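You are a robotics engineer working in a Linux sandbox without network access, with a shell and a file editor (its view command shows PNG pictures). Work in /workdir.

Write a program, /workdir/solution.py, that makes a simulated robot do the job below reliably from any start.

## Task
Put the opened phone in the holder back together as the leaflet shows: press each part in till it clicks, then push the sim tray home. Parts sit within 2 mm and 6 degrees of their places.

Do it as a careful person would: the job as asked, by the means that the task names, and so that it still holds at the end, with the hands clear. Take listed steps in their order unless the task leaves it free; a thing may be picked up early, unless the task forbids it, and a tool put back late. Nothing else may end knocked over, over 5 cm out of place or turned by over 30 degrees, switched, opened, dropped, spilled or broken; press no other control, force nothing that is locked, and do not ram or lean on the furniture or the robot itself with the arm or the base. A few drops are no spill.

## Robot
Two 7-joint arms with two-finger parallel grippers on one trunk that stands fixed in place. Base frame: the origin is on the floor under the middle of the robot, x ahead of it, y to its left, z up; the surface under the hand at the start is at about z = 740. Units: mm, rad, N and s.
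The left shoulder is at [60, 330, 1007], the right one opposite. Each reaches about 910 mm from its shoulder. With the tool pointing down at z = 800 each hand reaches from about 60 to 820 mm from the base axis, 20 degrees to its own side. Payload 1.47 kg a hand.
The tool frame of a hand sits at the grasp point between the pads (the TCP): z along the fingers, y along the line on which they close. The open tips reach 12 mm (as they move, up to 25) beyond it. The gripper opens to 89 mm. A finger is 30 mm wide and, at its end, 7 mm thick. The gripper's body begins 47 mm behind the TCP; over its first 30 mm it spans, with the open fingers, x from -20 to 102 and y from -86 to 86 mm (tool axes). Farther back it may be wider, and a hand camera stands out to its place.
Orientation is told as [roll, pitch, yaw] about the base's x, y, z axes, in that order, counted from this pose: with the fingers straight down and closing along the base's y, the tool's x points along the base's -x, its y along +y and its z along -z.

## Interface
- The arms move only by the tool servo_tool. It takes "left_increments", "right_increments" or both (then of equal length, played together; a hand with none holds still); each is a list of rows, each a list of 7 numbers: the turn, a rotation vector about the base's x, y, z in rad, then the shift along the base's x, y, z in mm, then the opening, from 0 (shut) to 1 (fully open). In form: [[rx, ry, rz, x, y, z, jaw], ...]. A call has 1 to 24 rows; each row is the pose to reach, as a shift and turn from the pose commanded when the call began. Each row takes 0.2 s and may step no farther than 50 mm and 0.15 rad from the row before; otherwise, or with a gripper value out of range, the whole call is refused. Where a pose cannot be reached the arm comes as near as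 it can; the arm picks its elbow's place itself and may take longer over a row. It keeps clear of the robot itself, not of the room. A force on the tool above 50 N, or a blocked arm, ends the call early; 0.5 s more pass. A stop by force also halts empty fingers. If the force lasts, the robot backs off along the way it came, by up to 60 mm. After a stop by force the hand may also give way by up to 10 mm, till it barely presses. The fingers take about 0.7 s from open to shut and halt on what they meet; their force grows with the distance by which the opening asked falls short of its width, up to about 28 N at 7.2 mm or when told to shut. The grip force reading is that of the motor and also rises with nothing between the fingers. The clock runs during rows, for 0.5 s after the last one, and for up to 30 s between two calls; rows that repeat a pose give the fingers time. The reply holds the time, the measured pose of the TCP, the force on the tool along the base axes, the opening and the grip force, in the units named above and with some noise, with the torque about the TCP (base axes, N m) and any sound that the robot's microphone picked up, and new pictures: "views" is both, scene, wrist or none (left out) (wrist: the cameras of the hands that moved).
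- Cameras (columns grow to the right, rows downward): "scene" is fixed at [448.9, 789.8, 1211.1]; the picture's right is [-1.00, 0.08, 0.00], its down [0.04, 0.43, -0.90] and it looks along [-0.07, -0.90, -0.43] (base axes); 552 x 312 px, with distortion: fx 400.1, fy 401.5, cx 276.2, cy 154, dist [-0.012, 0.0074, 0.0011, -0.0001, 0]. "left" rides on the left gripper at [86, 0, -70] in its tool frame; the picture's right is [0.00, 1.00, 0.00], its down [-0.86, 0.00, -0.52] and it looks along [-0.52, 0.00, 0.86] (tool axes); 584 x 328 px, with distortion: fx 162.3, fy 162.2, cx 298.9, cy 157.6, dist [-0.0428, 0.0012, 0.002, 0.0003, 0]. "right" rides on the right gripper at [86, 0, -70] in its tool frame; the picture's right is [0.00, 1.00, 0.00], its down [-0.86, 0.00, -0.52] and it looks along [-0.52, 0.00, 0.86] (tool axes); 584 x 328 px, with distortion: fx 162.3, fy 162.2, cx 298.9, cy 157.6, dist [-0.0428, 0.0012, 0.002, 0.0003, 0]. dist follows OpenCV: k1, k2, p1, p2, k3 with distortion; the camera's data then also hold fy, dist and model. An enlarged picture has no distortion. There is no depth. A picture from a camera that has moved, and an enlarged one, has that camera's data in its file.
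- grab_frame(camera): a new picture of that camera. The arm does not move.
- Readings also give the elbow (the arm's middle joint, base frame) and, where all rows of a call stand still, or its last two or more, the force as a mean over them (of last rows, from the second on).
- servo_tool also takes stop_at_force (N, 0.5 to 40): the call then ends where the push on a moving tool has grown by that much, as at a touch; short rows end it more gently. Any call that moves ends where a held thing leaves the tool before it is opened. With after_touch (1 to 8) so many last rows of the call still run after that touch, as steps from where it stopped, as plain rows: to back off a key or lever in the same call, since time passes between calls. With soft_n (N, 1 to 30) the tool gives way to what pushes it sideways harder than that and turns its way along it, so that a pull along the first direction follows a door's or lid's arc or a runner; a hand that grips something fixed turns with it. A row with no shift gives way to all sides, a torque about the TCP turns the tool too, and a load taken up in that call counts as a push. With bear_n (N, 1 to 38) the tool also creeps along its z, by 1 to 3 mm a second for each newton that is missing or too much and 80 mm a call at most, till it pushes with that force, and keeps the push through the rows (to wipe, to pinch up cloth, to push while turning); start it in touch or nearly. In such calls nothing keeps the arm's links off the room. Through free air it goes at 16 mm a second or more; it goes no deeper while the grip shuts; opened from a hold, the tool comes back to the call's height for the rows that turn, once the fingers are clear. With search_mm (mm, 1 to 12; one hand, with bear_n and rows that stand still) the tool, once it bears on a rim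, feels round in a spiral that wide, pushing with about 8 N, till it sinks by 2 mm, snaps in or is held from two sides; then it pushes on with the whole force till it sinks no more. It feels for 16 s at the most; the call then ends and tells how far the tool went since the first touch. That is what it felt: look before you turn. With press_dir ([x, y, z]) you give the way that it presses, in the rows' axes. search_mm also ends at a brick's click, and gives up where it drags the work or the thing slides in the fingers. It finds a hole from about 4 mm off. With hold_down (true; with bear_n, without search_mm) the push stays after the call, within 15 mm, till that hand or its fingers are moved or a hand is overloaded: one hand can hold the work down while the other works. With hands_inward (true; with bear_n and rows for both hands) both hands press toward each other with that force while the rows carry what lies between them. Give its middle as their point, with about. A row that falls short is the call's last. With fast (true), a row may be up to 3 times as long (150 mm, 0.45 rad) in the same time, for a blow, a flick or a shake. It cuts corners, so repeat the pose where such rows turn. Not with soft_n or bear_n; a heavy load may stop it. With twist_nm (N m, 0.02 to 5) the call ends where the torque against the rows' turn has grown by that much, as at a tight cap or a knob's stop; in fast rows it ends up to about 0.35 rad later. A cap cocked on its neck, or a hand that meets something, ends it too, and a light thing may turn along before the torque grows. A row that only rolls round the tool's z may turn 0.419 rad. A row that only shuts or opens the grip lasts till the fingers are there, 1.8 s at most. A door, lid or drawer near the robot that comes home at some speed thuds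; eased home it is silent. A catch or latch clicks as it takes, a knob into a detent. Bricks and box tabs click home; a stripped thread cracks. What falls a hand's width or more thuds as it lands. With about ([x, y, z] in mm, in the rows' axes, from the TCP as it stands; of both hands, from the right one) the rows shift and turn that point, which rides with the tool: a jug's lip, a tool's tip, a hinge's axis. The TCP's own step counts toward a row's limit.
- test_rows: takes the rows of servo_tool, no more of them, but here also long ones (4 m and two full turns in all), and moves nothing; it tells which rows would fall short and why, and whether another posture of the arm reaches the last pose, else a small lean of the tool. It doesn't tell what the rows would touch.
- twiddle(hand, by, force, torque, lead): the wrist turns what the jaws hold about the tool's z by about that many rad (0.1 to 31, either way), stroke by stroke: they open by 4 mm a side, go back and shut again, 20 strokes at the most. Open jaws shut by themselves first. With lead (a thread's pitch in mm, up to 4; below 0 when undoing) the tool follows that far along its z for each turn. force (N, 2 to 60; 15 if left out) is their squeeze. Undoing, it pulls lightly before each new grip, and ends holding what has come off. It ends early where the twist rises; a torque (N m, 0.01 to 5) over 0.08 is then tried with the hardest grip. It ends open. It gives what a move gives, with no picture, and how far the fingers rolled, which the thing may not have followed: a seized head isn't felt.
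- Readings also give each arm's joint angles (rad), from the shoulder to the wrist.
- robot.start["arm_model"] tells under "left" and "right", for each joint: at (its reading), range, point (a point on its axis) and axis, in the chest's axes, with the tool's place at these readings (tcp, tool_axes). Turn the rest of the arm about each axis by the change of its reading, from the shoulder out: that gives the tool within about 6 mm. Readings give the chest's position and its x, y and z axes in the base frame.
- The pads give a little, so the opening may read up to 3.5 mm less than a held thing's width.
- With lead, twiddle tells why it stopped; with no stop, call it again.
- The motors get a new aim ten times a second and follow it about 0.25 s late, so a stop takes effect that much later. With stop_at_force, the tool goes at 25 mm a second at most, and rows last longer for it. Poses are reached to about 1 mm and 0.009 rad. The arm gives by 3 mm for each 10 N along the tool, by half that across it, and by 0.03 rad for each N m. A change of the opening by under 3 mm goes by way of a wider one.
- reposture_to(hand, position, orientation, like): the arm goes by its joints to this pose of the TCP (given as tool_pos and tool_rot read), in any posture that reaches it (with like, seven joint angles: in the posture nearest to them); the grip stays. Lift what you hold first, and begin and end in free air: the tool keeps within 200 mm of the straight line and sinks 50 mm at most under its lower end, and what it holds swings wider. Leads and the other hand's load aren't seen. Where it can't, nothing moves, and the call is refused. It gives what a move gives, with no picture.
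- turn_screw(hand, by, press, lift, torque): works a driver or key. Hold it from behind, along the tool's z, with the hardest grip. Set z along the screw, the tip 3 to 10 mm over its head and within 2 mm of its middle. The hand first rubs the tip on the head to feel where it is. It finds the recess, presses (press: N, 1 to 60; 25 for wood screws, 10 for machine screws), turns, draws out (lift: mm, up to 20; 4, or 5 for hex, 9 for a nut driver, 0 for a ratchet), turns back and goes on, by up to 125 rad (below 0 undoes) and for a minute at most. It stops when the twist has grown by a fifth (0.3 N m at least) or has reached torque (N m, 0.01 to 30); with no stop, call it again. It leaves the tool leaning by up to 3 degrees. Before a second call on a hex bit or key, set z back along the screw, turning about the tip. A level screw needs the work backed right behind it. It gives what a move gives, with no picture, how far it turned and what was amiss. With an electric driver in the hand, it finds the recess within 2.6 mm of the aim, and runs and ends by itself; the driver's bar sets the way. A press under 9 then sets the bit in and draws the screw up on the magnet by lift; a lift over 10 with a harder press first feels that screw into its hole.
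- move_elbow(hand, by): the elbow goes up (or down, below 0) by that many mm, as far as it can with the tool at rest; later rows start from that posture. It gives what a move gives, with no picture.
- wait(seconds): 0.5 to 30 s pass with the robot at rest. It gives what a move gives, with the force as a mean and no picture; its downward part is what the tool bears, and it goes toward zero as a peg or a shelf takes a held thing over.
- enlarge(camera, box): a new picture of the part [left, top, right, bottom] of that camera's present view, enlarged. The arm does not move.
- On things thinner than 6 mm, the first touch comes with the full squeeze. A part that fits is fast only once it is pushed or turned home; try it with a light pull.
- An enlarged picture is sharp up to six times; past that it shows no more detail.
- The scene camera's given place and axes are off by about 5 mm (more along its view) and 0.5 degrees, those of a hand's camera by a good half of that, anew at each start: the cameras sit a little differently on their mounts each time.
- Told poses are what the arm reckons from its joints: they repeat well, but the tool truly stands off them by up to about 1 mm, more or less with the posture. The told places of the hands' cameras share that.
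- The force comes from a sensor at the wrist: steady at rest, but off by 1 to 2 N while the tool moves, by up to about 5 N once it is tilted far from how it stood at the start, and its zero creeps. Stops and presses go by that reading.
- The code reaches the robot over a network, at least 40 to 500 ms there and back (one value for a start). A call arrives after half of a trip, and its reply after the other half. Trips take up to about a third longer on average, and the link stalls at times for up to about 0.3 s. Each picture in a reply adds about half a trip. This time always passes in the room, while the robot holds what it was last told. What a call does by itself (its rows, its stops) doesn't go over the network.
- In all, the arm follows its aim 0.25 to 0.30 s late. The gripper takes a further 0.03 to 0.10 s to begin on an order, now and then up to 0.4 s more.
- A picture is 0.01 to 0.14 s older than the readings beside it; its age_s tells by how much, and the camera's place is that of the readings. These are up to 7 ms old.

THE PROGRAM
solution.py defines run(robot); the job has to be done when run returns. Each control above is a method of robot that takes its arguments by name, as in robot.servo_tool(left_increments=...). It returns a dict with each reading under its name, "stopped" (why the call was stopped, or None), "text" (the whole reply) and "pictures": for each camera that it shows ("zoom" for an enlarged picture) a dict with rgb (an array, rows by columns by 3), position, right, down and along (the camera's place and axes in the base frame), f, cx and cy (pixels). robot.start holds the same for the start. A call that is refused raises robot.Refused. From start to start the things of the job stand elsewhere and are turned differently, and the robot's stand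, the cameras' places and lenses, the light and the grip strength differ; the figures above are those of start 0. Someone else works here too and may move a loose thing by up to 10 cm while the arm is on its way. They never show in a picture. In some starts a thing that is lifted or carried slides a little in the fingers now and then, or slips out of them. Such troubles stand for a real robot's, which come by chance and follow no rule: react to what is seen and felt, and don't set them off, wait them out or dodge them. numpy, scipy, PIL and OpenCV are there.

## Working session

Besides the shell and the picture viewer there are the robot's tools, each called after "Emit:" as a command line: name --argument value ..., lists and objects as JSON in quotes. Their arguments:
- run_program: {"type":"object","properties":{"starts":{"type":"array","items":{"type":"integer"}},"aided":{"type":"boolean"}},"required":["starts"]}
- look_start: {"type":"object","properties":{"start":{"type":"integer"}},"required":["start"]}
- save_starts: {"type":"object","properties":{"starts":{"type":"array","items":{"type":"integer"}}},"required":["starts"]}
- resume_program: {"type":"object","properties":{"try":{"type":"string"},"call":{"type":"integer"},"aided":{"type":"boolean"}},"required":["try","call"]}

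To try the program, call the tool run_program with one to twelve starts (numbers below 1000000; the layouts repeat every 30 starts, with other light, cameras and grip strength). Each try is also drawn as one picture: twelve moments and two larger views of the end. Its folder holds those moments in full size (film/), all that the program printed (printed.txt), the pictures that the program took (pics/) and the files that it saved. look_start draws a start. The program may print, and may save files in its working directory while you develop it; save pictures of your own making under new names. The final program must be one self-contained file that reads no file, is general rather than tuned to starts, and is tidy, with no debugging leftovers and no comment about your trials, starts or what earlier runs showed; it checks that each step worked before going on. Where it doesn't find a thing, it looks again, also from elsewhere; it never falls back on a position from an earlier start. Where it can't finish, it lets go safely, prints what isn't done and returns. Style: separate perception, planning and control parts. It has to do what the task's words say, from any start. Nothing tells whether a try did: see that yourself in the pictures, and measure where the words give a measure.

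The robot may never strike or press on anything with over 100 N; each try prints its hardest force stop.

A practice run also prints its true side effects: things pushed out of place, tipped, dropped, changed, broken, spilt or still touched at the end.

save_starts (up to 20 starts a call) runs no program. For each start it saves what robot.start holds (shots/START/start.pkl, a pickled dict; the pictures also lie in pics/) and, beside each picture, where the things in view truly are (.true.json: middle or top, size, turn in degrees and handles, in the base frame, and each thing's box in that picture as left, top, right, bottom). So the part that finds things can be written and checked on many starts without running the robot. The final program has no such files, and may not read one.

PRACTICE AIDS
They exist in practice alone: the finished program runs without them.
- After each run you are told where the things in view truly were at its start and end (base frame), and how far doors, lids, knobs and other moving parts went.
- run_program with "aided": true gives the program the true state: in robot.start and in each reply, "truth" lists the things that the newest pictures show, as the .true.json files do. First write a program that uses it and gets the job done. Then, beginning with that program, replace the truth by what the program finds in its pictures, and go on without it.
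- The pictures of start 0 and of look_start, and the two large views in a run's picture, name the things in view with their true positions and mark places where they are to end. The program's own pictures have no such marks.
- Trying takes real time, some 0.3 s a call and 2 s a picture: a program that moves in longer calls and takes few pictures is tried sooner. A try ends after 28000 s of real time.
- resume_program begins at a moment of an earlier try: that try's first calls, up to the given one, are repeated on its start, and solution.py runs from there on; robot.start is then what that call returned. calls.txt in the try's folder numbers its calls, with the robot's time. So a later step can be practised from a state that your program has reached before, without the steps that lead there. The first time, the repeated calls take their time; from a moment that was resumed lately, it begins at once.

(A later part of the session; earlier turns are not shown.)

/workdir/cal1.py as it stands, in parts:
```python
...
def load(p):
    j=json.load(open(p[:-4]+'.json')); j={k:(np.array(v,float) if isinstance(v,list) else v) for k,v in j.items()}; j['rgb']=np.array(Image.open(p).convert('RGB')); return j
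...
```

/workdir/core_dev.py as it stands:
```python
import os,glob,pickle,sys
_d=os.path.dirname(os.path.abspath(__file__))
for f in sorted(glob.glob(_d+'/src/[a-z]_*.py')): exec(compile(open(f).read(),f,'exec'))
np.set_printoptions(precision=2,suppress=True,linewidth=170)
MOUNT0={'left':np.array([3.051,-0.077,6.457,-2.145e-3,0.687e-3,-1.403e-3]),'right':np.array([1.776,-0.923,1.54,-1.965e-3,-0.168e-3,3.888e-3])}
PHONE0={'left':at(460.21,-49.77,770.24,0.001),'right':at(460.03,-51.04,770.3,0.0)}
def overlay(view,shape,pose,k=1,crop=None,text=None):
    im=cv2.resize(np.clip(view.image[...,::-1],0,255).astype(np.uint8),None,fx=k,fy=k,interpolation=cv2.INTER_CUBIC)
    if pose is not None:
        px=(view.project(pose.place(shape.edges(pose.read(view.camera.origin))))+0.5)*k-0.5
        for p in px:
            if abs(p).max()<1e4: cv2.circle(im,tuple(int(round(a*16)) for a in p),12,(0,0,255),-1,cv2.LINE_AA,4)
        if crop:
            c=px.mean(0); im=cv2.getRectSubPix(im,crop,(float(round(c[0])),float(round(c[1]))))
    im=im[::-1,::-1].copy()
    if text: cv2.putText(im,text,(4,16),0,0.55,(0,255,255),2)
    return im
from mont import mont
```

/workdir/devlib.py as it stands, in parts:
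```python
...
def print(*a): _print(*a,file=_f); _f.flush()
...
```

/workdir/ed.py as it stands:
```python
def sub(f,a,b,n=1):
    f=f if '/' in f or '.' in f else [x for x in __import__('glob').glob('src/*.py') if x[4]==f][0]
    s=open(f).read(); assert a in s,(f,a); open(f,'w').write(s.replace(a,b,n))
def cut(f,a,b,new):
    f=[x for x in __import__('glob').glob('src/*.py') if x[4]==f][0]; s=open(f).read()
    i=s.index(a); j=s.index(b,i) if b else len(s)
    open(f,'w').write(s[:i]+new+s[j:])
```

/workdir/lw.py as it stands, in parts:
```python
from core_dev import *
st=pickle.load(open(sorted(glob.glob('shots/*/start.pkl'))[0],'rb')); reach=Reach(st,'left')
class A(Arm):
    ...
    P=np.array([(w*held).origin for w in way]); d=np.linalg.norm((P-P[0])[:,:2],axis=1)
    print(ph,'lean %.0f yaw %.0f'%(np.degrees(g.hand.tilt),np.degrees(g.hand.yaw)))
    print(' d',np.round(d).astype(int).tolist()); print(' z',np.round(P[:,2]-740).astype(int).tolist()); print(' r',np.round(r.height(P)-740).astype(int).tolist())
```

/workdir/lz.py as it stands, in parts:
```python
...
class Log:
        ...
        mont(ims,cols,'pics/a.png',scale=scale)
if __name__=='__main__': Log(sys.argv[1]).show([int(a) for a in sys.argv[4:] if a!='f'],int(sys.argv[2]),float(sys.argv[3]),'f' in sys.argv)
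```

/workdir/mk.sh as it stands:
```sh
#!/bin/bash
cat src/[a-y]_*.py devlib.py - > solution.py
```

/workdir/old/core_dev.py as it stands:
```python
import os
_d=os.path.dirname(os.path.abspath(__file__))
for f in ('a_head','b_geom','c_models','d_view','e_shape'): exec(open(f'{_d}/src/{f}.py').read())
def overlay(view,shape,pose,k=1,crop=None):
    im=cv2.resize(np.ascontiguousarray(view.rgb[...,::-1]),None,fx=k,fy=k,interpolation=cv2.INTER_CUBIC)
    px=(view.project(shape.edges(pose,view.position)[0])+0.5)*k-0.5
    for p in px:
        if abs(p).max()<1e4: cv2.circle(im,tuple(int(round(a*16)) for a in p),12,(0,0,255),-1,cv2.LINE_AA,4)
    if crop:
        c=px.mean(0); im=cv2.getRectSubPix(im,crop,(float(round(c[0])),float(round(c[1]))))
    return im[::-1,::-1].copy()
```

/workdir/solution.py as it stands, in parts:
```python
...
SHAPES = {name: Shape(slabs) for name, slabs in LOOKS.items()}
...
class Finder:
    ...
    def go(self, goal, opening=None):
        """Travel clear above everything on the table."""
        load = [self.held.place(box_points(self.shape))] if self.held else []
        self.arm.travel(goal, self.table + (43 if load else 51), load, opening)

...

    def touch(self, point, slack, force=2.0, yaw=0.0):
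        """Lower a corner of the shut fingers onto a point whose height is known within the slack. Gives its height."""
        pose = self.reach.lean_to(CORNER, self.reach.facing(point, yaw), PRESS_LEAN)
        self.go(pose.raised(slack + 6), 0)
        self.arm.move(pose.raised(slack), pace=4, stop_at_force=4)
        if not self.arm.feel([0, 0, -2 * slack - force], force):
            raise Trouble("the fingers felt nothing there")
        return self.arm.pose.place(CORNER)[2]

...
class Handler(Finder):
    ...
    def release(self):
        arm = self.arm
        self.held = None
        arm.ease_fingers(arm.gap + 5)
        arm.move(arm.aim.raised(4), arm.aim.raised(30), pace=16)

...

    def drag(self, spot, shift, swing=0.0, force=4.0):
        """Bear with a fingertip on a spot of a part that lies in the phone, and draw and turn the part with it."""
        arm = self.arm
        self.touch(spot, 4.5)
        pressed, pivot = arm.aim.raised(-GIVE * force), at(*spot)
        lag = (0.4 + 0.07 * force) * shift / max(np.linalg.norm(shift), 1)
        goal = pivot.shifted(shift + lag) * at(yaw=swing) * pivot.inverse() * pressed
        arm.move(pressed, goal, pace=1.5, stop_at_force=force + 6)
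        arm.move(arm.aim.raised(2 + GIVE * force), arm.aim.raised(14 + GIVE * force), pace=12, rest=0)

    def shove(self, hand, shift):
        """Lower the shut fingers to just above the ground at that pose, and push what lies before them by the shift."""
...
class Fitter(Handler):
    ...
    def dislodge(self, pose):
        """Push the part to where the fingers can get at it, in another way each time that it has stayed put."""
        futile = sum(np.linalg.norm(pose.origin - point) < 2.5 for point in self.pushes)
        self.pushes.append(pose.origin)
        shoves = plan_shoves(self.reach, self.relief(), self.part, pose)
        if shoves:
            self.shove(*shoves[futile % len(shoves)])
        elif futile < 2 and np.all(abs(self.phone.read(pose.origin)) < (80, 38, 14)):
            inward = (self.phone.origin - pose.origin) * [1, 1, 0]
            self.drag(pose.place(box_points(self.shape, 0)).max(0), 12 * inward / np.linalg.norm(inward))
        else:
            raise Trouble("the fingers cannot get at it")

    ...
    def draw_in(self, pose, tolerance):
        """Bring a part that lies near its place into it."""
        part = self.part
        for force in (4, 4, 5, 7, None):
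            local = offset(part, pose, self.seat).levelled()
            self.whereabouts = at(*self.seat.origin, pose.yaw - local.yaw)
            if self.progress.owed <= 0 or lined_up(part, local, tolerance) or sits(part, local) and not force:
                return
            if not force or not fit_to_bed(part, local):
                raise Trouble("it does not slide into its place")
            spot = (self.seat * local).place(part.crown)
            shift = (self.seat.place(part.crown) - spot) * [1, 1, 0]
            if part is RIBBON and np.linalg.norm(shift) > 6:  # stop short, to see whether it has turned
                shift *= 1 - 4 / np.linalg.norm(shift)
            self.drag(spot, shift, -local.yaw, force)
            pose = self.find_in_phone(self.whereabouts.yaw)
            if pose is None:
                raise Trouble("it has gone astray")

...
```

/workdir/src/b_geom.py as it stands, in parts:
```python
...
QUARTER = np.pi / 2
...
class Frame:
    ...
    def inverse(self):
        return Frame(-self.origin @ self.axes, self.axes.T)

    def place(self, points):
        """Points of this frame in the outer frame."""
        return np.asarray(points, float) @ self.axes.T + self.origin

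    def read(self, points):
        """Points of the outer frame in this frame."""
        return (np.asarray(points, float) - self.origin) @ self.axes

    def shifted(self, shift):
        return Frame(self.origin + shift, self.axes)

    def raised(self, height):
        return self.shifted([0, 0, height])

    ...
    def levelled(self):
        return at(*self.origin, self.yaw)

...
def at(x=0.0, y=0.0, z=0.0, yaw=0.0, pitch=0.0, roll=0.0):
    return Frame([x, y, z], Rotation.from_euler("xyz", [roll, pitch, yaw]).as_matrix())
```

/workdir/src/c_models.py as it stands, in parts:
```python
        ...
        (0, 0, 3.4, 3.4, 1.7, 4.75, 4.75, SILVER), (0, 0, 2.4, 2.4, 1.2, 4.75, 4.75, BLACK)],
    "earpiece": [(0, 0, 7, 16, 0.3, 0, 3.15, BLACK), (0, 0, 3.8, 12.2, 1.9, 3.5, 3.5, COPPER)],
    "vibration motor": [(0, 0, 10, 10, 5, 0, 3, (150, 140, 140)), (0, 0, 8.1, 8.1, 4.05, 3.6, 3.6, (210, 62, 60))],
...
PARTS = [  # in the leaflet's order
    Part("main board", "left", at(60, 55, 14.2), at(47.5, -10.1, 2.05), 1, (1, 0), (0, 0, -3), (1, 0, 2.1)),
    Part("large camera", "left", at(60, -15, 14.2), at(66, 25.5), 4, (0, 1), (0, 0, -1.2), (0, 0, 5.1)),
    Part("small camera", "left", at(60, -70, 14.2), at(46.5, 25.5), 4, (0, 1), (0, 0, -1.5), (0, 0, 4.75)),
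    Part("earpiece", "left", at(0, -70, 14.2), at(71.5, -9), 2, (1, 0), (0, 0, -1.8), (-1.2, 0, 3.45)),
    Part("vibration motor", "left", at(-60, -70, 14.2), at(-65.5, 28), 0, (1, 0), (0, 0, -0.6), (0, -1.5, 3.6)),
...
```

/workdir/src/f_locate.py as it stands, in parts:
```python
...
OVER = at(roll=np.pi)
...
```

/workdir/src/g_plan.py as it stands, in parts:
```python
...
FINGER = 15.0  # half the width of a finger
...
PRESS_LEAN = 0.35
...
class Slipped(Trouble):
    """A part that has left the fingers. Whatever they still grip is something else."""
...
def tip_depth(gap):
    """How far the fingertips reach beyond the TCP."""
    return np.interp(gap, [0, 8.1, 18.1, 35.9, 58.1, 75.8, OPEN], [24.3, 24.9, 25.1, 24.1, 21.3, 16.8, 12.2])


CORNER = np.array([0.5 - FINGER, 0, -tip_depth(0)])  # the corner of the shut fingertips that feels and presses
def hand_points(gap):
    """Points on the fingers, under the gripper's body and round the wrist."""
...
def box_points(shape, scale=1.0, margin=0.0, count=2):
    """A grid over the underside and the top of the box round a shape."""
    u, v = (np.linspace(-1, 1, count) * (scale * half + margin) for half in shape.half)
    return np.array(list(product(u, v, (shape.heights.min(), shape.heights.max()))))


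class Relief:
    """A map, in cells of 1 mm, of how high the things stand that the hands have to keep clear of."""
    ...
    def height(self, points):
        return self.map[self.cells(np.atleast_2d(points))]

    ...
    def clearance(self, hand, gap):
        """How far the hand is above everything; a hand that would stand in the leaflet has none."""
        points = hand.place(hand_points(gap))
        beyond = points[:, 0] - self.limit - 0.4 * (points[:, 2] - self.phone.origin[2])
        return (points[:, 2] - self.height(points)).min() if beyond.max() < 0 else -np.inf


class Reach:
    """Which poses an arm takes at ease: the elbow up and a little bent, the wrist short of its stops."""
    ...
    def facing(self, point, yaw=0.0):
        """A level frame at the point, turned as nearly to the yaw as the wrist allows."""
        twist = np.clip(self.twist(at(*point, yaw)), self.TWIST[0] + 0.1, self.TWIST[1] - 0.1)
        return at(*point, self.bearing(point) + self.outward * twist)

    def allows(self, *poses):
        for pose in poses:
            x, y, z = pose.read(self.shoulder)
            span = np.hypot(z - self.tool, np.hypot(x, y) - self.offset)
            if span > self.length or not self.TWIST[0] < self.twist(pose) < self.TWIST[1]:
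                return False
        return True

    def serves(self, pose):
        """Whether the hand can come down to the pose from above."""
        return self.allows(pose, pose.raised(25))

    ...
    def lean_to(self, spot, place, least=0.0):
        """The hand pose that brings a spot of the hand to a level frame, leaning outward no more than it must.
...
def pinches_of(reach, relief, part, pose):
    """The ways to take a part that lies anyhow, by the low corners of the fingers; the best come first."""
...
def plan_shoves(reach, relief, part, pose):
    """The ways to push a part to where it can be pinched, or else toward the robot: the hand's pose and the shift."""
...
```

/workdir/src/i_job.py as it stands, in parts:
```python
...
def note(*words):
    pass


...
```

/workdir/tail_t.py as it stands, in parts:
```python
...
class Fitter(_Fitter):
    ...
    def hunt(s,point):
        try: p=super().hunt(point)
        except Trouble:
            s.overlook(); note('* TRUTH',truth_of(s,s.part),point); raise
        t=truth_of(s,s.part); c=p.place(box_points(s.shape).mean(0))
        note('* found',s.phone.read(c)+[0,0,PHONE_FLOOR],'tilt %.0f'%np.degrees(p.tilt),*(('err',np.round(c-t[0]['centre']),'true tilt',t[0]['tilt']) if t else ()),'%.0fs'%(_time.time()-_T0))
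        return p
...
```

View /workdir/pics/a.png

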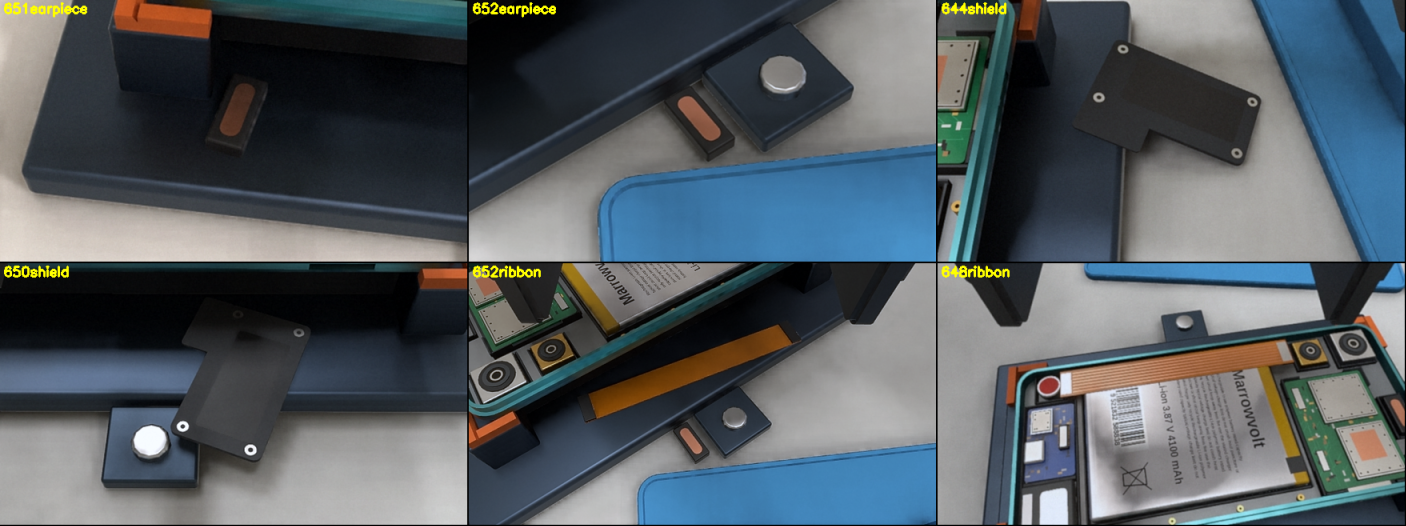

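```bash
cd /workdir && cat > pa.py <<'E'
from lz import *
import re,time
def case(run,name,k,side,mat,phone):
    L=Log(run); idx=[i for i,(p,t,n) in enumerate(L.ix) if n==name and t=='confirm']
    e=L[idx[k]]; part=[p for p in PARTS if p.name==name][0]; i=PARTS.index(part)
    pose=e['pose']*(OVER if e.get('under') else at())
    st=pickle.load(open(sorted(glob.glob('shots/*/start.pkl'))[0],'rb')); reach=Reach(st,side)
    ph=at(*phone,770.2); m=at(mat[0],mat[1],740,np.radians(mat[2]+90))
    return reach,Relief(ph,m,side,PARTS[:i],PARTS[i+1:]),part,pose,ph
CASES=[('069_start651','earpiece',1,'left',(627,277,-112),(610,50)),('069_start652','earpiece',1,'left',(565,61,-118),(560,-150)),
 ('069_start644','shield',3,'right',(563,-180,-76),(510,50)),('069_start650','shield',1,'right',(459,-300,-115),(460,-50)),
 ('069_start652','ribbon',-1,'left',(565,61,-118),(560,-150)),('069_start648','ribbon',-3,'left',(626,54,-104),(560,-150))]
if __name__=='__main__':
  for c in CASES:
    reach,r,part,pose,ph=case(*c); print('##',c[:2],ph.inverse()*pose,'tilt %.0f'%np.degrees(pose.tilt))
    for g in list(pinches_of(reach,r,part,pose))[:12]:
        h=pose*g.hand; print('  lean %.0f yaw %.0f'%(np.degrees(h.tilt),np.degrees(h.yaw)),'slack %.1f open %.1f robust %.1f'%(g.slack,r.clearance(h,g.width+6),min(r.clearance(h.shifted([x,y,0]),g.width+7) for x,y in ((2,0),(-2,0),(0,2),(0,-2)))))
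E
python pa.py; grep -n "PINCH_LEANS =\|STEEPEST =\|PRESS_LEAN =" src/*.py
```

```text
## ('069_start651', 'earpiece') <core_dev.Frame object at 0x7fa482e59b50> tilt 0
## ('069_start652', 'earpiece') <core_dev.Frame object at 0x7fa482e59670> tilt 0
## ('069_start644', 'shield') <core_dev.Frame object at 0x7fa482e597f0> tilt 14
  lean 40 yaw -14 slack 4.2 open -3.2 robust -23.1
  lean 40 yaw -14 slack 4.2 open -3.5 robust -19.8
  lean 32 yaw 165 slack 4.2 open -3.6 robust -21.8
## ('069_start650', 'shield') <core_dev.Frame object at 0x7fa482e59d90> tilt 0
## ('069_start652', 'ribbon') <core_dev.Frame object at 0x7fa482e596d0> tilt 0
## ('069_start648', 'ribbon') <core_dev.Frame object at 0x7fa482e591f0> tilt 0
  lean 48 yaw -180 slack 4.3 open -4.0 robust -3.9
  lean 48 yaw -180 slack 4.3 open -4.0 robust -3.9
  lean 38 yaw -180 slack 4.3 open -4.0 robust -4.0
  lean 38 yaw -180 slack 4.3 open -4.0 robust -4.0
  lean 30 yaw 0 slack 4.3 open -4.0 robust -4.0
  lean 30 yaw 0 slack 4.3 open -4.0 robust -4.0
  lean 56 yaw -180 slack 4.3 open -4.0 robust -3.9
  lean 56 yaw -180 slack 4.3 open -4.0 robust -3.9
  lean 63 yaw -180 slack 4.3 open -4.0 robust -3.9
  lean 63 yaw -180 slack 4.3 open -4.0 robust -3.9
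  lean 48 yaw -180 slack 4.3 open -4.0 robust -3.9
  lean 38 yaw -180 slack 4.3 open -4.0 robust -4.0
src/g_plan.py:10:PRESS_LEAN = 0.35
src/g_plan.py:13:STEEPEST = 1.12  # how far the hand may lean near the ground
src/g_plan.py:14:PINCH_LEANS = np.radians([48, 38, 0, -30, 56, 63, 10, -10])
```

```bash
cd /workdir && python - <<'E'
from ed import *
open('src/g_plan.py','a').write('''

def plan_draw(reach, relief, part, pose):
    """How to draw a part that lies on the holder's plate out from under the phone: a spot, the shift and the hand."""
    shape, (_, v, z) = SHAPES[part.name], relief.phone.read(pose.origin)
    if not (-23 < z < -10 and abs(v) < 64 and abs(pose.axes[2, 2]) > 0.98):
        return None
    outward = np.sign(v) * relief.phone.axes[:, 1]
    runs = (run for run in range(6, 31, 4) if any(pinches_of(reach, relief, part, pose.shifted((run - 3) * outward))))
    shift = next(runs, 14) * outward
    spots = pose.place(box_points(shape, 0.7, count=5))
    spots = spots[spots[:, 2] > spots[:, 2].mean()]
    leads = (spots - spots.mean(0)) @ outward - abs((spots - spots.mean(0)) @ relief.phone.axes[:, 0])
    for spot, pitch, quarter in product(spots[np.argsort(-leads)], (-PRESS_LEAN, 0.6, -0.12), range(4)):
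        hand = at(*spot, relief.phone.yaw + quarter * QUARTER, pitch) * at(-np.sign(pitch) * FINGER, 0, tip_depth(0))
        stations = [hand.shifted(share * shift).raised(2) for share in (-0.15, 0.5, 1)]
        if reach.serves(hand) and all(relief.clearance(station, 0) > 0 for station in stations):
            return spot, shift, hand
    return None
''')
sub('i','''    def touch(self, point, slack, force=2.0, yaw=0.0):
        """Lower a corner of the shut fingers onto a point whose height is known within the slack. Gives its height."""
        pose = self.reach.lean_to(CORNER, self.reach.facing(point, yaw), PRESS_LEAN)
''','''    def touch(self, point, slack, force=2.0, hand=None):
        """Lower a corner of the shut fingers onto a point whose height is known within the slack. Gives its height."""
        pose = hand or self.reach.lean_to(CORNER, self.reach.facing(point), PRESS_LEAN)
''')
sub('j','''    def drag(self, spot, shift, swing=0.0, force=4.0):
        """Bear with a fingertip on a spot of a part that lies in the phone, and draw and turn the part with it."""
        arm = self.arm
        self.touch(spot, 4.5)
''','''    def drag(self, spot, shift, hand=None, swing=0.0, force=4.0):
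        """Bear with a fingertip on a spot of a part that lies on smooth ground, and draw and turn the part with it."""
        arm = self.arm
        self.touch(spot, 4.5, hand=hand)
''')
sub('j','self.drag(spot, shift, -local.yaw, force)','self.drag(spot, shift, swing=-local.yaw, force=force)')
sub('j','''        shoves = plan_shoves(self.reach, self.relief(), self.part, pose)
        if shoves:
            self.shove(*shoves[futile % len(shoves)])
''','''        draw = plan_draw(self.reach, self.relief(), self.part, pose)
        shoves = plan_shoves(self.reach, self.relief(), self.part, pose)
        if draw and (futile % 3 == 0 or not shoves):
            self.drag(*draw)
        elif shoves:
            self.shove(*shoves[futile % len(shoves)])
''')
E
grep -n "def facing" -A6 src/g_plan.py; grep -n "^def at" -A4 src/b_geom.py; grep -n "touch(" src/*.py | cut -c1-140
python - <<'E'
from pa import *
for c in CASES:
    reach,r,part,pose,ph=case(*c); t=time.time(); d=plan_draw(reach,r,part,pose)
    print(c[:2],np.round(ph.read(pose.origin)),d and (np.round(ph.read(d[0])),np.round(d[1]),round(np.degrees(d[2].tilt)),round(np.degrees(d[2].yaw))),'%.1fs'%(time.time()-t))
E
cat > tail_p.py <<'E'
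import random
_F4=Fitter
class Fitter(_F4):
    count=0
    def relief(s):
        return Relief(s.phone,s.mat,s.arm.side,s.progress.fitted,[p for p in PARTS if p not in s.progress.fitted and p is not s.part])
    def drop(s,f):
        a=s.arm; u,v,yaw=f; now=a.aim*s.held
        g=s.phone*at(u,v*s.reach.outward,0,yaw)*now.levelled().inverse()*now*s.held.inverse()
        if not s.reach.allows(g): g=a.aim.shifted((s.phone*at(u,v*s.reach.outward)).origin-now.origin)
        low=min(g.place(hand_points(0))[:,2].min(),(g*s.held).place(box_points(s.shape))[:,2].min())
        g=g.raised(s.table+38-low); s.go(g); note('* DROP',f)
        s.release(); s.whereabouts=(g*s.phone.inverse()*s.phone).levelled()
        raise Slipped('dropped on purpose')
_run4=run
def run(robot):
    global ONLY
    rnd=random.Random(int(robot.start['pictures']['left']['rgb'].astype(int).sum()))
    name,v,yaw=rnd.choice([('earpiece',47.5,0),('earpiece',47,0),('small camera',45.5,0),('large camera',47,0),('ribbon',46,0),('charging board',49,QUARTER),('loudspeaker',49,0)])
    ONLY=[name]; DROPS[name]=[(rnd.choice([-1,1])*rnd.uniform(0,45)*(name!='ribbon'),v,yaw)]
    _run4(robot)
E
(cat tail_t.py tail_p.py; echo "LIMIT=300") | ./mk.sh; python -c "import ast;ast.parse(open('solution.py').read())"
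```

```text
145:    def facing(self, point, yaw=0.0):
146-        """A level frame at the point, turned as nearly to the yaw as the wrist allows."""
147-        twist = np.clip(self.twist(at(*point, yaw)), self.TWIST[0] + 0.1, self.TWIST[1] - 0.1)
148-        return at(*point, self.bearing(point) + self.outward * twist)
149-
150-    def allows(self, *poses):
151-        for pose in poses:
65:def at(x=0.0, y=0.0, z=0.0, yaw=0.0, pitch=0.0, roll=0.0):
66-    return Frame([x, y, z], Rotation.from_euler("xyz", [roll, pitch, yaw]).as_matrix())
src/i_job.py:64:    def touch(self, point, slack, force=2.0, hand=None):
src/i_job.py:93:        return calibrate(views, rough, self.touch(spot, 11))
src/i_job.py:135:        pose = view.slide(match.pose, self.touch(match.pose.place(part.crown), 4.5) - part.crown[2])
src/j_fit.py:150:        self.touch(spot, 4.5, hand=hand)
src/j_fit.py:176:        self.touch(crown + [0, 0, 1], 4, 3)
('069_start651', 'earpiece') [ 47.  48. -22.] (array([ 46.,  54., -19.]), array([ 0., 14.,  0.]), 20, 90) 0.6s
('069_start652', 'earpiece') [ 18.  69. -32.] None 0.0s
('069_start644', 'shield') [ 60. -74. -24.] None 0.0s
('069_start650', 'shield') [ 20. -53. -20.] (array([ 20., -70., -19.]), array([ -0., -22.,  -0.]), 20, 0) 0.5s
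('069_start652', 'ribbon') [ -0.  47. -20.] (array([  1.,  51., -20.]), array([ 0., 10.,  0.]), 7, 90) 0.1s
('069_start648', 'ribbon') [-11.  27.   5.] None 0.0s
```

Emit:
run_program --starts '[653,654,655,656,657,658,659,660,661,662]' --aided true

```text
start 653: the program ran to its end; ended at 268 s after 151 calls; force stops 0; side effects: none; picture: runs/070_start653/film.png
truly, at the start (base frame, mm): loaded sim tray middle [489.0, -366.0, 755.0], turned -71.0 degrees; green main board middle [591.0, 154.0, 755.0], turned -80.0 degrees; large silver camera middle [603.0, 85.0, 757.0], turned -80.0 degrees; small gold camera middle [613.0, 31.0, 756.0], turned -80.0 degrees; black earpiece middle [554.0, 20.0, 756.0], turned -80.0 degrees; blue charging board middle [473.0, 133.0, 756.0], turned -80.0 degrees; grey loudspeaker middle [485.0, 64.0, 756.0], turned -80.0 degrees; silver phone battery middle [628.0, -321.0, 756.0], turned -71.0 degrees; orange ribbon link middle [535.0, 124.0, 754.0], turned 10.0 degrees; black board shield middle [545.0, -350.0, 755.0], turned -71.0 degrees; teal back cover middle [613.0, -453.0, 759.0], turned -71.0 degrees; blue small parts mat middle [541.0, 89.0, 747.0], turned -80.0 degrees; opened teal phone middle [610.0, -150.0, 772.0], turned -90.0 degrees
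truly, at the end (base frame, mm): loaded sim tray middle [489.0, -366.0, 755.0], turned -71.0 degrees; green main board middle [591.0, 154.0, 755.0], turned -80.0 degrees; large silver camera middle [603.0, 85.0, 757.0], turned -80.0 degrees; small gold camera middle [613.0, 31.0, 756.0], turned -80.0 degrees; black earpiece middle [554.0, 20.0, 756.0], turned -80.0 degrees; round vibration motor middle [495.0, 10.0, 756.0], turned -80.0 degrees; blue charging board middle [545.0, -145.0, 772.0], turned -90.0 degrees; grey loudspeaker middle [485.0, 64.0, 756.0], turned -80.0 degrees; silver phone battery middle [628.0, -321.0, 756.0], turned -71.0 degrees; orange ribbon link middle [535.0, 124.0, 754.0], turned 10.0 degrees; black board shield middle [545.0, -350.0, 755.0], turned -71.0 degrees; teal back cover middle [613.0, -453.0, 759.0], turned -71.0 degrees; blue large parts mat middle [596.0, -404.0, 750.0], turned -71.0 degrees; opened teal phone middle [610.0, -150.0, 772.0], turned -90.0 degrees; blue small parts mat middle [541.0, 89.0, 747.0], turned -80.0 degrees
FAILED []
real 146 s

start 654: the program ran to its end; ended at 227 s after 112 calls; force stops 0; side effects: none; picture: runs/070_start654/film.png
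truly, at the start (base frame, mm): loaded sim tray middle [463.0, -66.0, 755.0], turned -98.0 degrees; green main board middle [601.0, 374.0, 755.0], turned -84.0 degrees; large silver camera middle [608.0, 305.0, 757.0], turned -84.0 degrees; small gold camera middle [614.0, 250.0, 756.0], turned -84.0 degrees; black earpiece middle [555.0, 244.0, 756.0], turned -84.0 degrees; blue charging board middle [482.0, 362.0, 756.0], turned -84.0 degrees; grey loudspeaker middle [489.0, 292.0, 756.0], turned -84.0 degrees; silver phone battery middle [606.0, -91.0, 756.0], turned -98.0 degrees; orange ribbon link middle [543.0, 348.0, 754.0], turned 6.0 degrees; black board shield middle [519.0, -78.0, 755.0], turned -98.0 degrees; teal back cover middle [531.0, -201.0, 759.0], turned -98.0 degrees; opened teal phone middle [560.0, 50.0, 772.0], turned -90.0 degrees; blue large parts mat middle [539.0, -150.0, 750.0], turned -98.0 degrees; blue small parts mat middle [547.0, 313.0, 747.0], turned -84.0 degrees; phone leaflet middle [810.0, 20.0, 873.0], turned -87.0 degrees
truly, at the end (base frame, mm): loaded sim tray middle [463.0, -66.0, 755.0], turned -98.0 degrees; green main board middle [601.0, 374.0, 755.0], turned -84.0 degrees; large silver camera middle [608.0, 305.0, 757.0], turned -84.0 degrees; small gold camera middle [614.0, 250.0, 756.0], turned -84.0 degrees; black earpiece middle [631.0, 41.0, 772.0], turned 90.0 degrees; round vibration motor middle [495.0, 237.0, 756.0], turned -84.0 degrees; blue charging board middle [482.0, 362.0, 756.0], turned -84.0 degrees; grey loudspeaker middle [489.0, 292.0, 756.0], turned -84.0 degrees; silver phone battery middle [606.0, -91.0, 756.0], turned -98.0 degrees; orange ribbon link middle [543.0, 348.0, 754.0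], turned 6.0 degrees; black board shield middle [519.0, -78.0, 755.0], turned -98.0 degrees; teal back cover middle [531.0, -201.0, 759.0], turned -98.0 degrees; blue small parts mat middle [547.0, 313.0, 747.0], turned -84.0 degrees; blue large parts mat middle [539.0, -150.0, 750.0], turned -98.0 degrees; opened teal phone middle [560.0, 50.0, 772.0], turned -90.0 degrees
FAILED []
real 112 s

start 655: the program ran to its end; ended at 364 s after 193 calls; force stops 0; side effects: none; picture: runs/070_start655/film.png
truly, at the start (base frame, mm): loaded sim tray middle [372.0, -202.0, 755.0], turned -107.0 degrees; green main board middle [457.0, 229.0, 755.0], turned -99.0 degrees; large silver camera middle [446.0, 160.0, 757.0], turned -99.0 degrees; small gold camera middle [437.0, 106.0, 756.0], turned -99.0 degrees; black earpiece middle [378.0, 115.0, 756.0], turned -99.0 degrees; blue charging board middle [338.0, 248.0, 756.0], turned -99.0 degrees; grey loudspeaker middle [327.0, 179.0, 756.0], turned -99.0 degrees; silver phone battery middle [511.0, -250.0, 756.0], turned -107.0 degrees; orange ribbon link middle [394.0, 219.0, 754.0], turned -9.0 degrees; black board shield middle [427.0, -223.0, 755.0], turned -107.0 degrees; teal back cover middle [420.0, -347.0, 759.0], turned -107.0 degrees; opened teal phone middle [460.0, -50.0, 772.0], turned -90.0 degrees; blue small parts mat middle [389.0, 184.0, 747.0], turned -99.0 degrees; blue large parts mat middle [435.0, -297.0, 750.0], turned -107.0 degrees
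truly, at the end (base frame, mm): green main board middle [457.0, 229.0, 755.0], turned -99.0 degrees; large silver camera middle [446.0, 160.0, 757.0], turned -99.0 degrees; small gold camera middle [437.0, 106.0, 756.0], turned -99.0 degrees; black earpiece middle [378.0, 115.0, 756.0], turned -99.0 degrees; round vibration motor middle [318.0, 125.0, 756.0], turned -99.0 degrees; blue charging board middle [338.0, 248.0, 756.0], turned -99.0 degrees; silver phone battery middle [511.0, -250.0, 756.0], turned -107.0 degrees; orange ribbon link middle [447.0, -45.0, 774.0], turned 90.0 degrees; teal back cover middle [420.0, -347.0, 759.0], turned -107.0 degrees; blue large parts mat middle [435.0, -297.0, 750.0], turned -107.0 degrees; blue small parts mat middle [389.0, 184.0, 747.0], turned -99.0 degrees; phone leaflet middle [763.0, -106.0, 873.0], turned -79.0 degrees; opened teal phone middle [460.0, -50.0, 772.0], turned -90.0 degrees
FAILED []
real 193 s

start 656: the program ran to its end; ended at 410 s after 181 calls; force stops 0; side effects: none; picture: runs/070_start656/film.png
truly, at the start (base frame, mm): loaded sim tray middle [478.0, -258.0, 755.0], turned -111.0 degrees; green main board middle [679.0, 147.0, 755.0], turned -103.0 degrees; large silver camera middle [663.0, 79.0, 757.0], turned -103.0 degrees; small gold camera middle [650.0, 26.0, 756.0], turned -103.0 degrees; black earpiece middle [592.0, 40.0, 756.0], turned -103.0 degrees; blue charging board middle [562.0, 175.0, 756.0], turned -103.0 degrees; grey loudspeaker middle [546.0, 107.0, 756.0], turned -103.0 degrees; silver phone battery middle [613.0, -314.0, 756.0], turned -111.0 degrees; orange ribbon link middle [616.0, 142.0, 754.0], turned -13.0 degrees; black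 board shield middle [530.0, -283.0, 755.0], turned -111.0 degrees; teal back cover middle [516.0, -406.0, 759.0], turned -111.0 degrees; opened teal phone middle [560.0, -100.0, 772.0], turned -90.0 degrees; blue large parts mat middle [535.0, -357.0, 750.0], turned -111.0 degrees; blue small parts mat middle [608.0, 108.0, 747.0], turned -103.0 degrees
truly, at the end (base frame, mm): loaded sim tray middle [478.0, -258.0, 755.0], turned -111.0 degrees; green main board middle [679.0, 147.0, 755.0], turned -103.0 degrees; small gold camera middle [650.0, 26.0, 756.0], turned -103.0 degrees; round vibration motor middle [533.0, 53.0, 756.0], turned -103.0 degrees; blue charging board middle [562.0, 175.0, 756.0], turned -103.0 degrees; grey loudspeaker middle [546.0, 107.0, 756.0], turned -103.0 degrees; silver phone battery middle [613.0, -314.0, 756.0], turned -111.0 degrees; orange ribbon link middle [547.0, -95.0, 774.0], turned -89.0 degrees; black board shield middle [530.0, -283.0, 755.0], turned -111.0 degrees; teal back cover middle [516.0, -406.0, 759.0], turned -111.0 degrees; blue large parts mat middle [535.0, -357.0, 750.0], turned -111.0 degrees; opened teal phone middle [560.0, -100.0, 772.0], turned -90.0 degrees; blue small parts mat middle [608.0, 108.0, 747.0], turned -103.0 degrees
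FAILED []
real 197 s

start 657: the program ran to its end; ended at 178 s after 98 calls; force stops 0; side effects: none; picture: runs/070_start657/film.png
truly, at the start (base frame, mm): loaded sim tray middle [594.0, -88.0, 755.0], turned -113.0 degrees; green main board middle [756.0, 322.0, 755.0], turned -109.0 degrees; large silver camera middle [733.0, 256.0, 757.0], turned -109.0 degrees; small gold camera middle [715.0, 204.0, 756.0], turned -109.0 degrees; black earpiece middle [659.0, 224.0, 756.0], turned -109.0 degrees; blue charging board middle [643.0, 361.0, 756.0], turned -109.0 degrees; grey loudspeaker middle [620.0, 295.0, 756.0], turned -109.0 degrees; silver phone battery middle [726.0, -150.0, 756.0], turned -113.0 degrees; orange ribbon link middle [693.0, 323.0, 754.0], turned -19.0 degrees; black board shield middle [645.0, -115.0, 755.0], turned -113.0 degrees; teal back cover middle [625.0, -237.0, 759.0], turned -113.0 degrees; opened teal phone middle [660.0, 50.0, 772.0], turned -90.0 degrees
truly, at the end (base frame, mm): loaded sim tray middle [594.0, -88.0, 755.0], turned -113.0 degrees; green main board middle [756.0, 322.0, 755.0], turned -109.0 degrees; large silver camera middle [733.0, 256.0, 757.0], turned -109.0 degrees; small gold camera middle [715.0, 204.0, 756.0], turned -109.0 degrees; black earpiece middle [732.0, 41.0, 772.0], turned 89.0 degrees; round vibration motor middle [602.0, 243.0, 756.0], turned -109.0 degrees; blue charging board middle [643.0, 361.0, 756.0], turned -109.0 degrees; grey loudspeaker middle [620.0, 295.0, 756.0], turned -109.0 degrees; silver phone battery middle [726.0, -150.0, 756.0], turned -113.0 degrees; orange ribbon link middle [693.0, 323.0, 754.0], turned -19.0 degrees; black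 board shield middle [645.0, -115.0, 755.0], turned -113.0 degrees; teal back cover middle [625.0, -237.0, 759.0], turned -113.0 degrees; blue small parts mat middle [682.0, 290.0, 747.0], turned -109.0 degrees; blue large parts mat middle [646.0, -189.0, 750.0], turned -113.0 degrees; opened teal phone middle [660.0, 50.0, 772.0], turned -90.0 degrees
FAILED []
real 89 s

start 658: the program ran to its end; ended at 250 s after 130 calls; force stops 0; side effects: none; picture: runs/070_start658/film.png
truly, at the start (base frame, mm): loaded sim tray middle [376.0, -313.0, 755.0], turned -115.0 degrees; green main board middle [538.0, 141.0, 755.0], turned -86.0 degrees; large silver camera middle [543.0, 71.0, 757.0], turned -86.0 degrees; small gold camera middle [546.0, 16.0, 756.0], turned -86.0 degrees; black earpiece middle [487.0, 12.0, 756.0], turned -86.0 degrees; blue charging board middle [418.0, 133.0, 756.0], turned -86.0 degrees; grey loudspeaker middle [423.0, 63.0, 756.0], turned -86.0 degrees; silver phone battery middle [507.0, -378.0, 756.0], turned -115.0 degrees; orange ribbon link middle [480.0, 117.0, 754.0], turned 4.0 degrees; black board shield middle [427.0, -341.0, 755.0], turned -115.0 degrees; teal back cover middle [404.0, -462.0, 759.0], turned -115.0 degrees; opened teal phone middle [460.0, -150.0, 772.0], turned -90.0 degrees; blue small parts mat middle [482.0, 82.0, 747.0], turned -86.0 degrees; blue large parts mat middle [426.0, -415.0, 750.0], turned -115.0 degrees; phone leaflet middle [731.0, -160.0, 873.0], turned -89.0 degrees
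truly, at the end (base frame, mm): loaded sim tray middle [376.0, -313.0, 755.0], turned -115.0 degrees; green main board middle [538.0, 141.0, 755.0], turned -86.0 degrees; large silver camera middle [543.0, 71.0, 757.0], turned -86.0 degrees; small gold camera middle [546.0, 16.0, 756.0], turned -86.0 degrees; black earpiece middle [532.0, -159.0, 772.0], turned -90.0 degrees; round vibration motor middle [427.0, 8.0, 756.0], turned -86.0 degrees; blue charging board middle [418.0, 133.0, 756.0], turned -86.0 degrees; grey loudspeaker middle [423.0, 63.0, 756.0], turned -86.0 degrees; silver phone battery middle [507.0, -378.0, 756.0], turned -115.0 degrees; orange ribbon link middle [480.0, 117.0, 754.0], turned 4.0 degrees; black board shield middle [427.0, -341.0, 755.0], turned -115.0 degrees; teal back cover middle [404.0, -462.0, 759.0], turned -115.0 degrees; blue large parts mat middle [426.0, -415.0, 750.0], turned -115.0 degrees; opened teal phone middle [460.0, -150.0, 772.0], turned -90.0 degrees; phone leaflet middle [731.0, -160.0, 873.0], turned -89.0 degrees; blue small parts mat middle [482.0, 82.0, 747.0], turned -86.0 degrees
FAILED []
real 133 s

start 659: the program ran to its end; ended at 193 s after 95 calls; force stops 0; side effects: none; picture: runs/070_start659/film.png
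truly, at the start (base frame, mm): loaded sim tray middle [506.0, -243.0, 755.0], turned -81.0 degrees; green main board middle [589.0, 268.0, 755.0], turned -63.0 degrees; large silver camera middle [621.0, 205.0, 757.0], turned -63.0 degrees; blue charging board middle [483.0, 213.0, 756.0], turned -63.0 degrees; grey loudspeaker middle [514.0, 151.0, 756.0], turned -63.0 degrees; silver phone battery middle [651.0, -223.0, 756.0], turned -81.0 degrees; orange ribbon link middle [545.0, 222.0, 754.0], turned 27.0 degrees; black board shield middle [564.0, -237.0, 755.0], turned -81.0 degrees; teal back cover middle [612.0, -351.0, 759.0], turned -81.0 degrees; opened teal phone middle [610.0, -50.0, 772.0], turned -90.0 degrees; blue small parts mat middle [561.0, 191.0, 747.0], turned -63.0 degrees; blue large parts mat middle [604.0, -300.0, 750.0], turned -81.0 degrees
truly, at the end (base frame, mm): loaded sim tray middle [506.0, -243.0, 755.0], turned -81.0 degrees; green main board middle [589.0, 268.0, 755.0], turned -63.0 degrees; large silver camera middle [676.0, -25.0, 773.0], turned 90.0 degrees; small gold camera middle [646.0, 156.0, 756.0], turned -63.0 degrees; black earpiece middle [593.0, 129.0, 756.0], turned -63.0 degrees; round vibration motor middle [539.0, 102.0, 756.0], turned -63.0 degrees; blue charging board middle [483.0, 213.0, 756.0], turned -63.0 degrees; grey loudspeaker middle [514.0, 151.0, 756.0], turned -63.0 degrees; silver phone battery middle [651.0, -223.0, 756.0], turned -81.0 degrees; orange ribbon link middle [545.0, 222.0, 754.0], turned 27.0 degrees; black board shield middle [564.0, -237.0, 755.0], turned -81.0 degrees; teal back cover middle [612.0, -351.0, 759.0], turned -81.0 degrees; blue large parts mat middle [604.0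, -300.0, 750.0], turned -81.0 degrees; blue small parts mat middle [561.0, 191.0, 747.0], turned -63.0 degrees; opened teal phone middle [610.0, -50.0, 772.0], turned -90.0 degrees
FAILED []
real 95 s

start 660: the program ran to its end; ended at 167 s after 92 calls; force stops 0; side effects: none; picture: runs/070_start660/film.png
truly, at the start (base frame, mm): loaded sim tray middle [342.0, -291.0, 755.0], turned -69.0 degrees; green main board middle [481.0, 265.0, 755.0], turned -80.0 degrees; large silver camera middle [493.0, 196.0, 757.0], turned -80.0 degrees; small gold camera middle [503.0, 142.0, 756.0], turned -80.0 degrees; black earpiece middle [444.0, 131.0, 756.0], turned -80.0 degrees; blue charging board middle [363.0, 243.0, 756.0], turned -80.0 degrees; grey loudspeaker middle [375.0, 175.0, 756.0], turned -80.0 degrees; silver phone battery middle [480.0, -243.0, 756.0], turned -69.0 degrees; orange ribbon link middle [425.0, 234.0, 754.0], turned 10.0 degrees; black board shield middle [398.0, -274.0, 755.0], turned -69.0 degrees; teal back cover middle [468.0, -376.0, 759.0], turned -69.0 degrees; opened teal phone middle [460.0, -50.0, 772.0], turned -90.0 degrees; blue small parts mat middle [432.0, 200.0, 747.0], turned -80.0 degrees; blue large parts mat middle [450.0, -327.0, 750.0], turned -69.0 degrees; phone leaflet middle [788.0, 52.0, 873.0], turned -99.0 degrees
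truly, at the end (base frame, mm): loaded sim tray middle [342.0, -291.0, 755.0], turned -69.0 degrees; green main board middle [481.0, 265.0, 755.0], turned -80.0 degrees; large silver camera middle [493.0, 196.0, 757.0], turned -80.0 degrees; small gold camera middle [503.0, 142.0, 756.0], turned -80.0 degrees; black earpiece middle [430.0, 139.0, 746.0], turned -121.0 degrees; round vibration motor middle [385.0, 120.0, 756.0], turned -80.0 degrees; blue charging board middle [363.0, 243.0, 756.0], turned -80.0 degrees; grey loudspeaker middle [375.0, 175.0, 756.0], turned -80.0 degrees; silver phone battery middle [480.0, -243.0, 756.0], turned -69.0 degrees; orange ribbon link middle [446.0, -46.0, 774.0], turned -90.0 degrees; black board shield middle [398.0, -274.0, 755.0], turned -69.0 degrees; teal back cover middle [468.0, -376.0, 759.0], turned -69.0 degrees; blue large parts mat middle [450.0, -327.0, 750.0], turned -69.0 degrees; blue small parts mat middle [432.0, 200.0, 747.0], turned -80.0 degrees; opened teal phone middle [460.0, -50.0, 772.0], turned -90.0 degrees
FAILED []
real 88 s

start 661: the program ran to its end; ended at 324 s after 150 calls; force stops 0; side effects: none; picture: runs/070_start661/film.png
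truly, at the start (base frame, mm): loaded sim tray middle [466.0, -288.0, 755.0], turned -70.0 degrees; green main board middle [587.0, 188.0, 755.0], turned -86.0 degrees; large silver camera middle [592.0, 118.0, 757.0], turned -86.0 degrees; small gold camera middle [595.0, 63.0, 756.0], turned -86.0 degrees; black earpiece middle [536.0, 59.0, 756.0], turned -86.0 degrees; blue charging board middle [468.0, 180.0, 756.0], turned -86.0 degrees; grey loudspeaker middle [472.0, 110.0, 756.0], turned -86.0 degrees; silver phone battery middle [605.0, -242.0, 756.0], turned -70.0 degrees; orange ribbon link middle [529.0, 164.0, 754.0], turned 4.0 degrees; black board shield middle [522.0, -272.0, 755.0], turned -70.0 degrees; teal back cover middle [591.0, -374.0, 759.0], turned -70.0 degrees; blue small parts mat middle [531.0, 129.0, 747.0], turned -86.0 degrees; opened teal phone middle [610.0, -100.0, 772.0], turned -90.0 degrees; blue large parts mat middle [574.0, -326.0, 750.0], turned -70.0 degrees
truly, at the end (base frame, mm): loaded sim tray middle [466.0, -288.0, 755.0], turned -70.0 degrees; green main board middle [587.0, 188.0, 755.0], turned -86.0 degrees; large silver camera middle [592.0, 118.0, 757.0], turned -86.0 degrees; small gold camera middle [595.0, 63.0, 756.0], turned -86.0 degrees; black earpiece middle [681.0, -109.0, 772.0], turned -93.0 degrees; round vibration motor middle [476.0, 56.0, 756.0], turned -86.0 degrees; blue charging board middle [468.0, 180.0, 756.0], turned -86.0 degrees; grey loudspeaker middle [472.0, 110.0, 756.0], turned -86.0 degrees; silver phone battery middle [605.0, -242.0, 756.0], turned -70.0 degrees; orange ribbon link middle [529.0, 164.0, 754.0], turned 4.0 degrees; black board shield middle [522.0, -272.0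, 755.0], turned -70.0 degrees; teal back cover middle [591.0, -374.0, 759.0], turned -70.0 degrees; blue large parts mat middle [574.0, -326.0, 750.0], turned -70.0 degrees; blue small parts mat middle [531.0, 129.0, 747.0], turned -86.0 degrees; opened teal phone middle [610.0, -100.0, 772.0], turned -90.0 degrees
FAILED []
real 155 s

start 662: the program ran to its end; ended at 179 s after 99 calls; force stops 0; side effects: none; picture: runs/070_start662/film.png
truly, at the start (base frame, mm): loaded sim tray middle [445.0, -224.0, 755.0], turned -82.0 degrees; green main board middle [601.0, 227.0, 755.0], turned -85.0 degrees; large silver camera middle [607.0, 158.0, 757.0], turned -85.0 degrees; small gold camera middle [611.0, 103.0, 756.0], turned -85.0 degrees; black earpiece middle [552.0, 98.0, 756.0], turned -85.0 degrees; blue charging board middle [481.0, 218.0, 756.0], turned -85.0 degrees; grey loudspeaker middle [487.0, 148.0, 756.0], turned -85.0 degrees; silver phone battery middle [590.0, -209.0, 756.0], turned -82.0 degrees; orange ribbon link middle [543.0, 203.0, 754.0], turned 5.0 degrees; black board shield middle [503.0, -221.0, 755.0], turned -82.0 degrees; teal back cover middle [549.0, -336.0, 759.0], turned -82.0 degrees; blue small parts mat middle [546.0, 168.0, 747.0], turned -85.0 degrees; opened teal phone middle [610.0, -50.0, 772.0], turned -90.0 degrees; blue large parts mat middle [542.0, -284.0, 750.0], turned -82.0 degrees
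truly, at the end (base frame, mm): loaded sim tray middle [445.0, -224.0, 755.0], turned -82.0 degrees; green main board middle [601.0, 227.0, 755.0], turned -85.0 degrees; large silver camera middle [676.0, -25.0, 773.0], turned 90.0 degrees; small gold camera middle [611.0, 103.0, 756.0], turned -85.0 degrees; black earpiece middle [552.0, 98.0, 756.0], turned -85.0 degrees; blue charging board middle [481.0, 218.0, 756.0], turned -85.0 degrees; grey loudspeaker middle [487.0, 148.0, 756.0], turned -85.0 degrees; silver phone battery middle [590.0, -209.0, 756.0], turned -82.0 degrees; orange ribbon link middle [543.0, 203.0, 754.0], turned 5.0 degrees; black board shield middle [503.0, -221.0, 755.0], turned -82.0 degrees; teal back cover middle [549.0, -336.0, 759.0], turned -82.0 degrees; blue large parts mat middle [542.0, -284.0, 750.0], turned -82.0 degrees; blue small parts mat middle [546.0, 168.0, 747.0], turned -85.0 degrees; opened teal phone middle [610.0, -50.0, 772.0], turned -90.0 degrees
FAILED []
real 91 s
```

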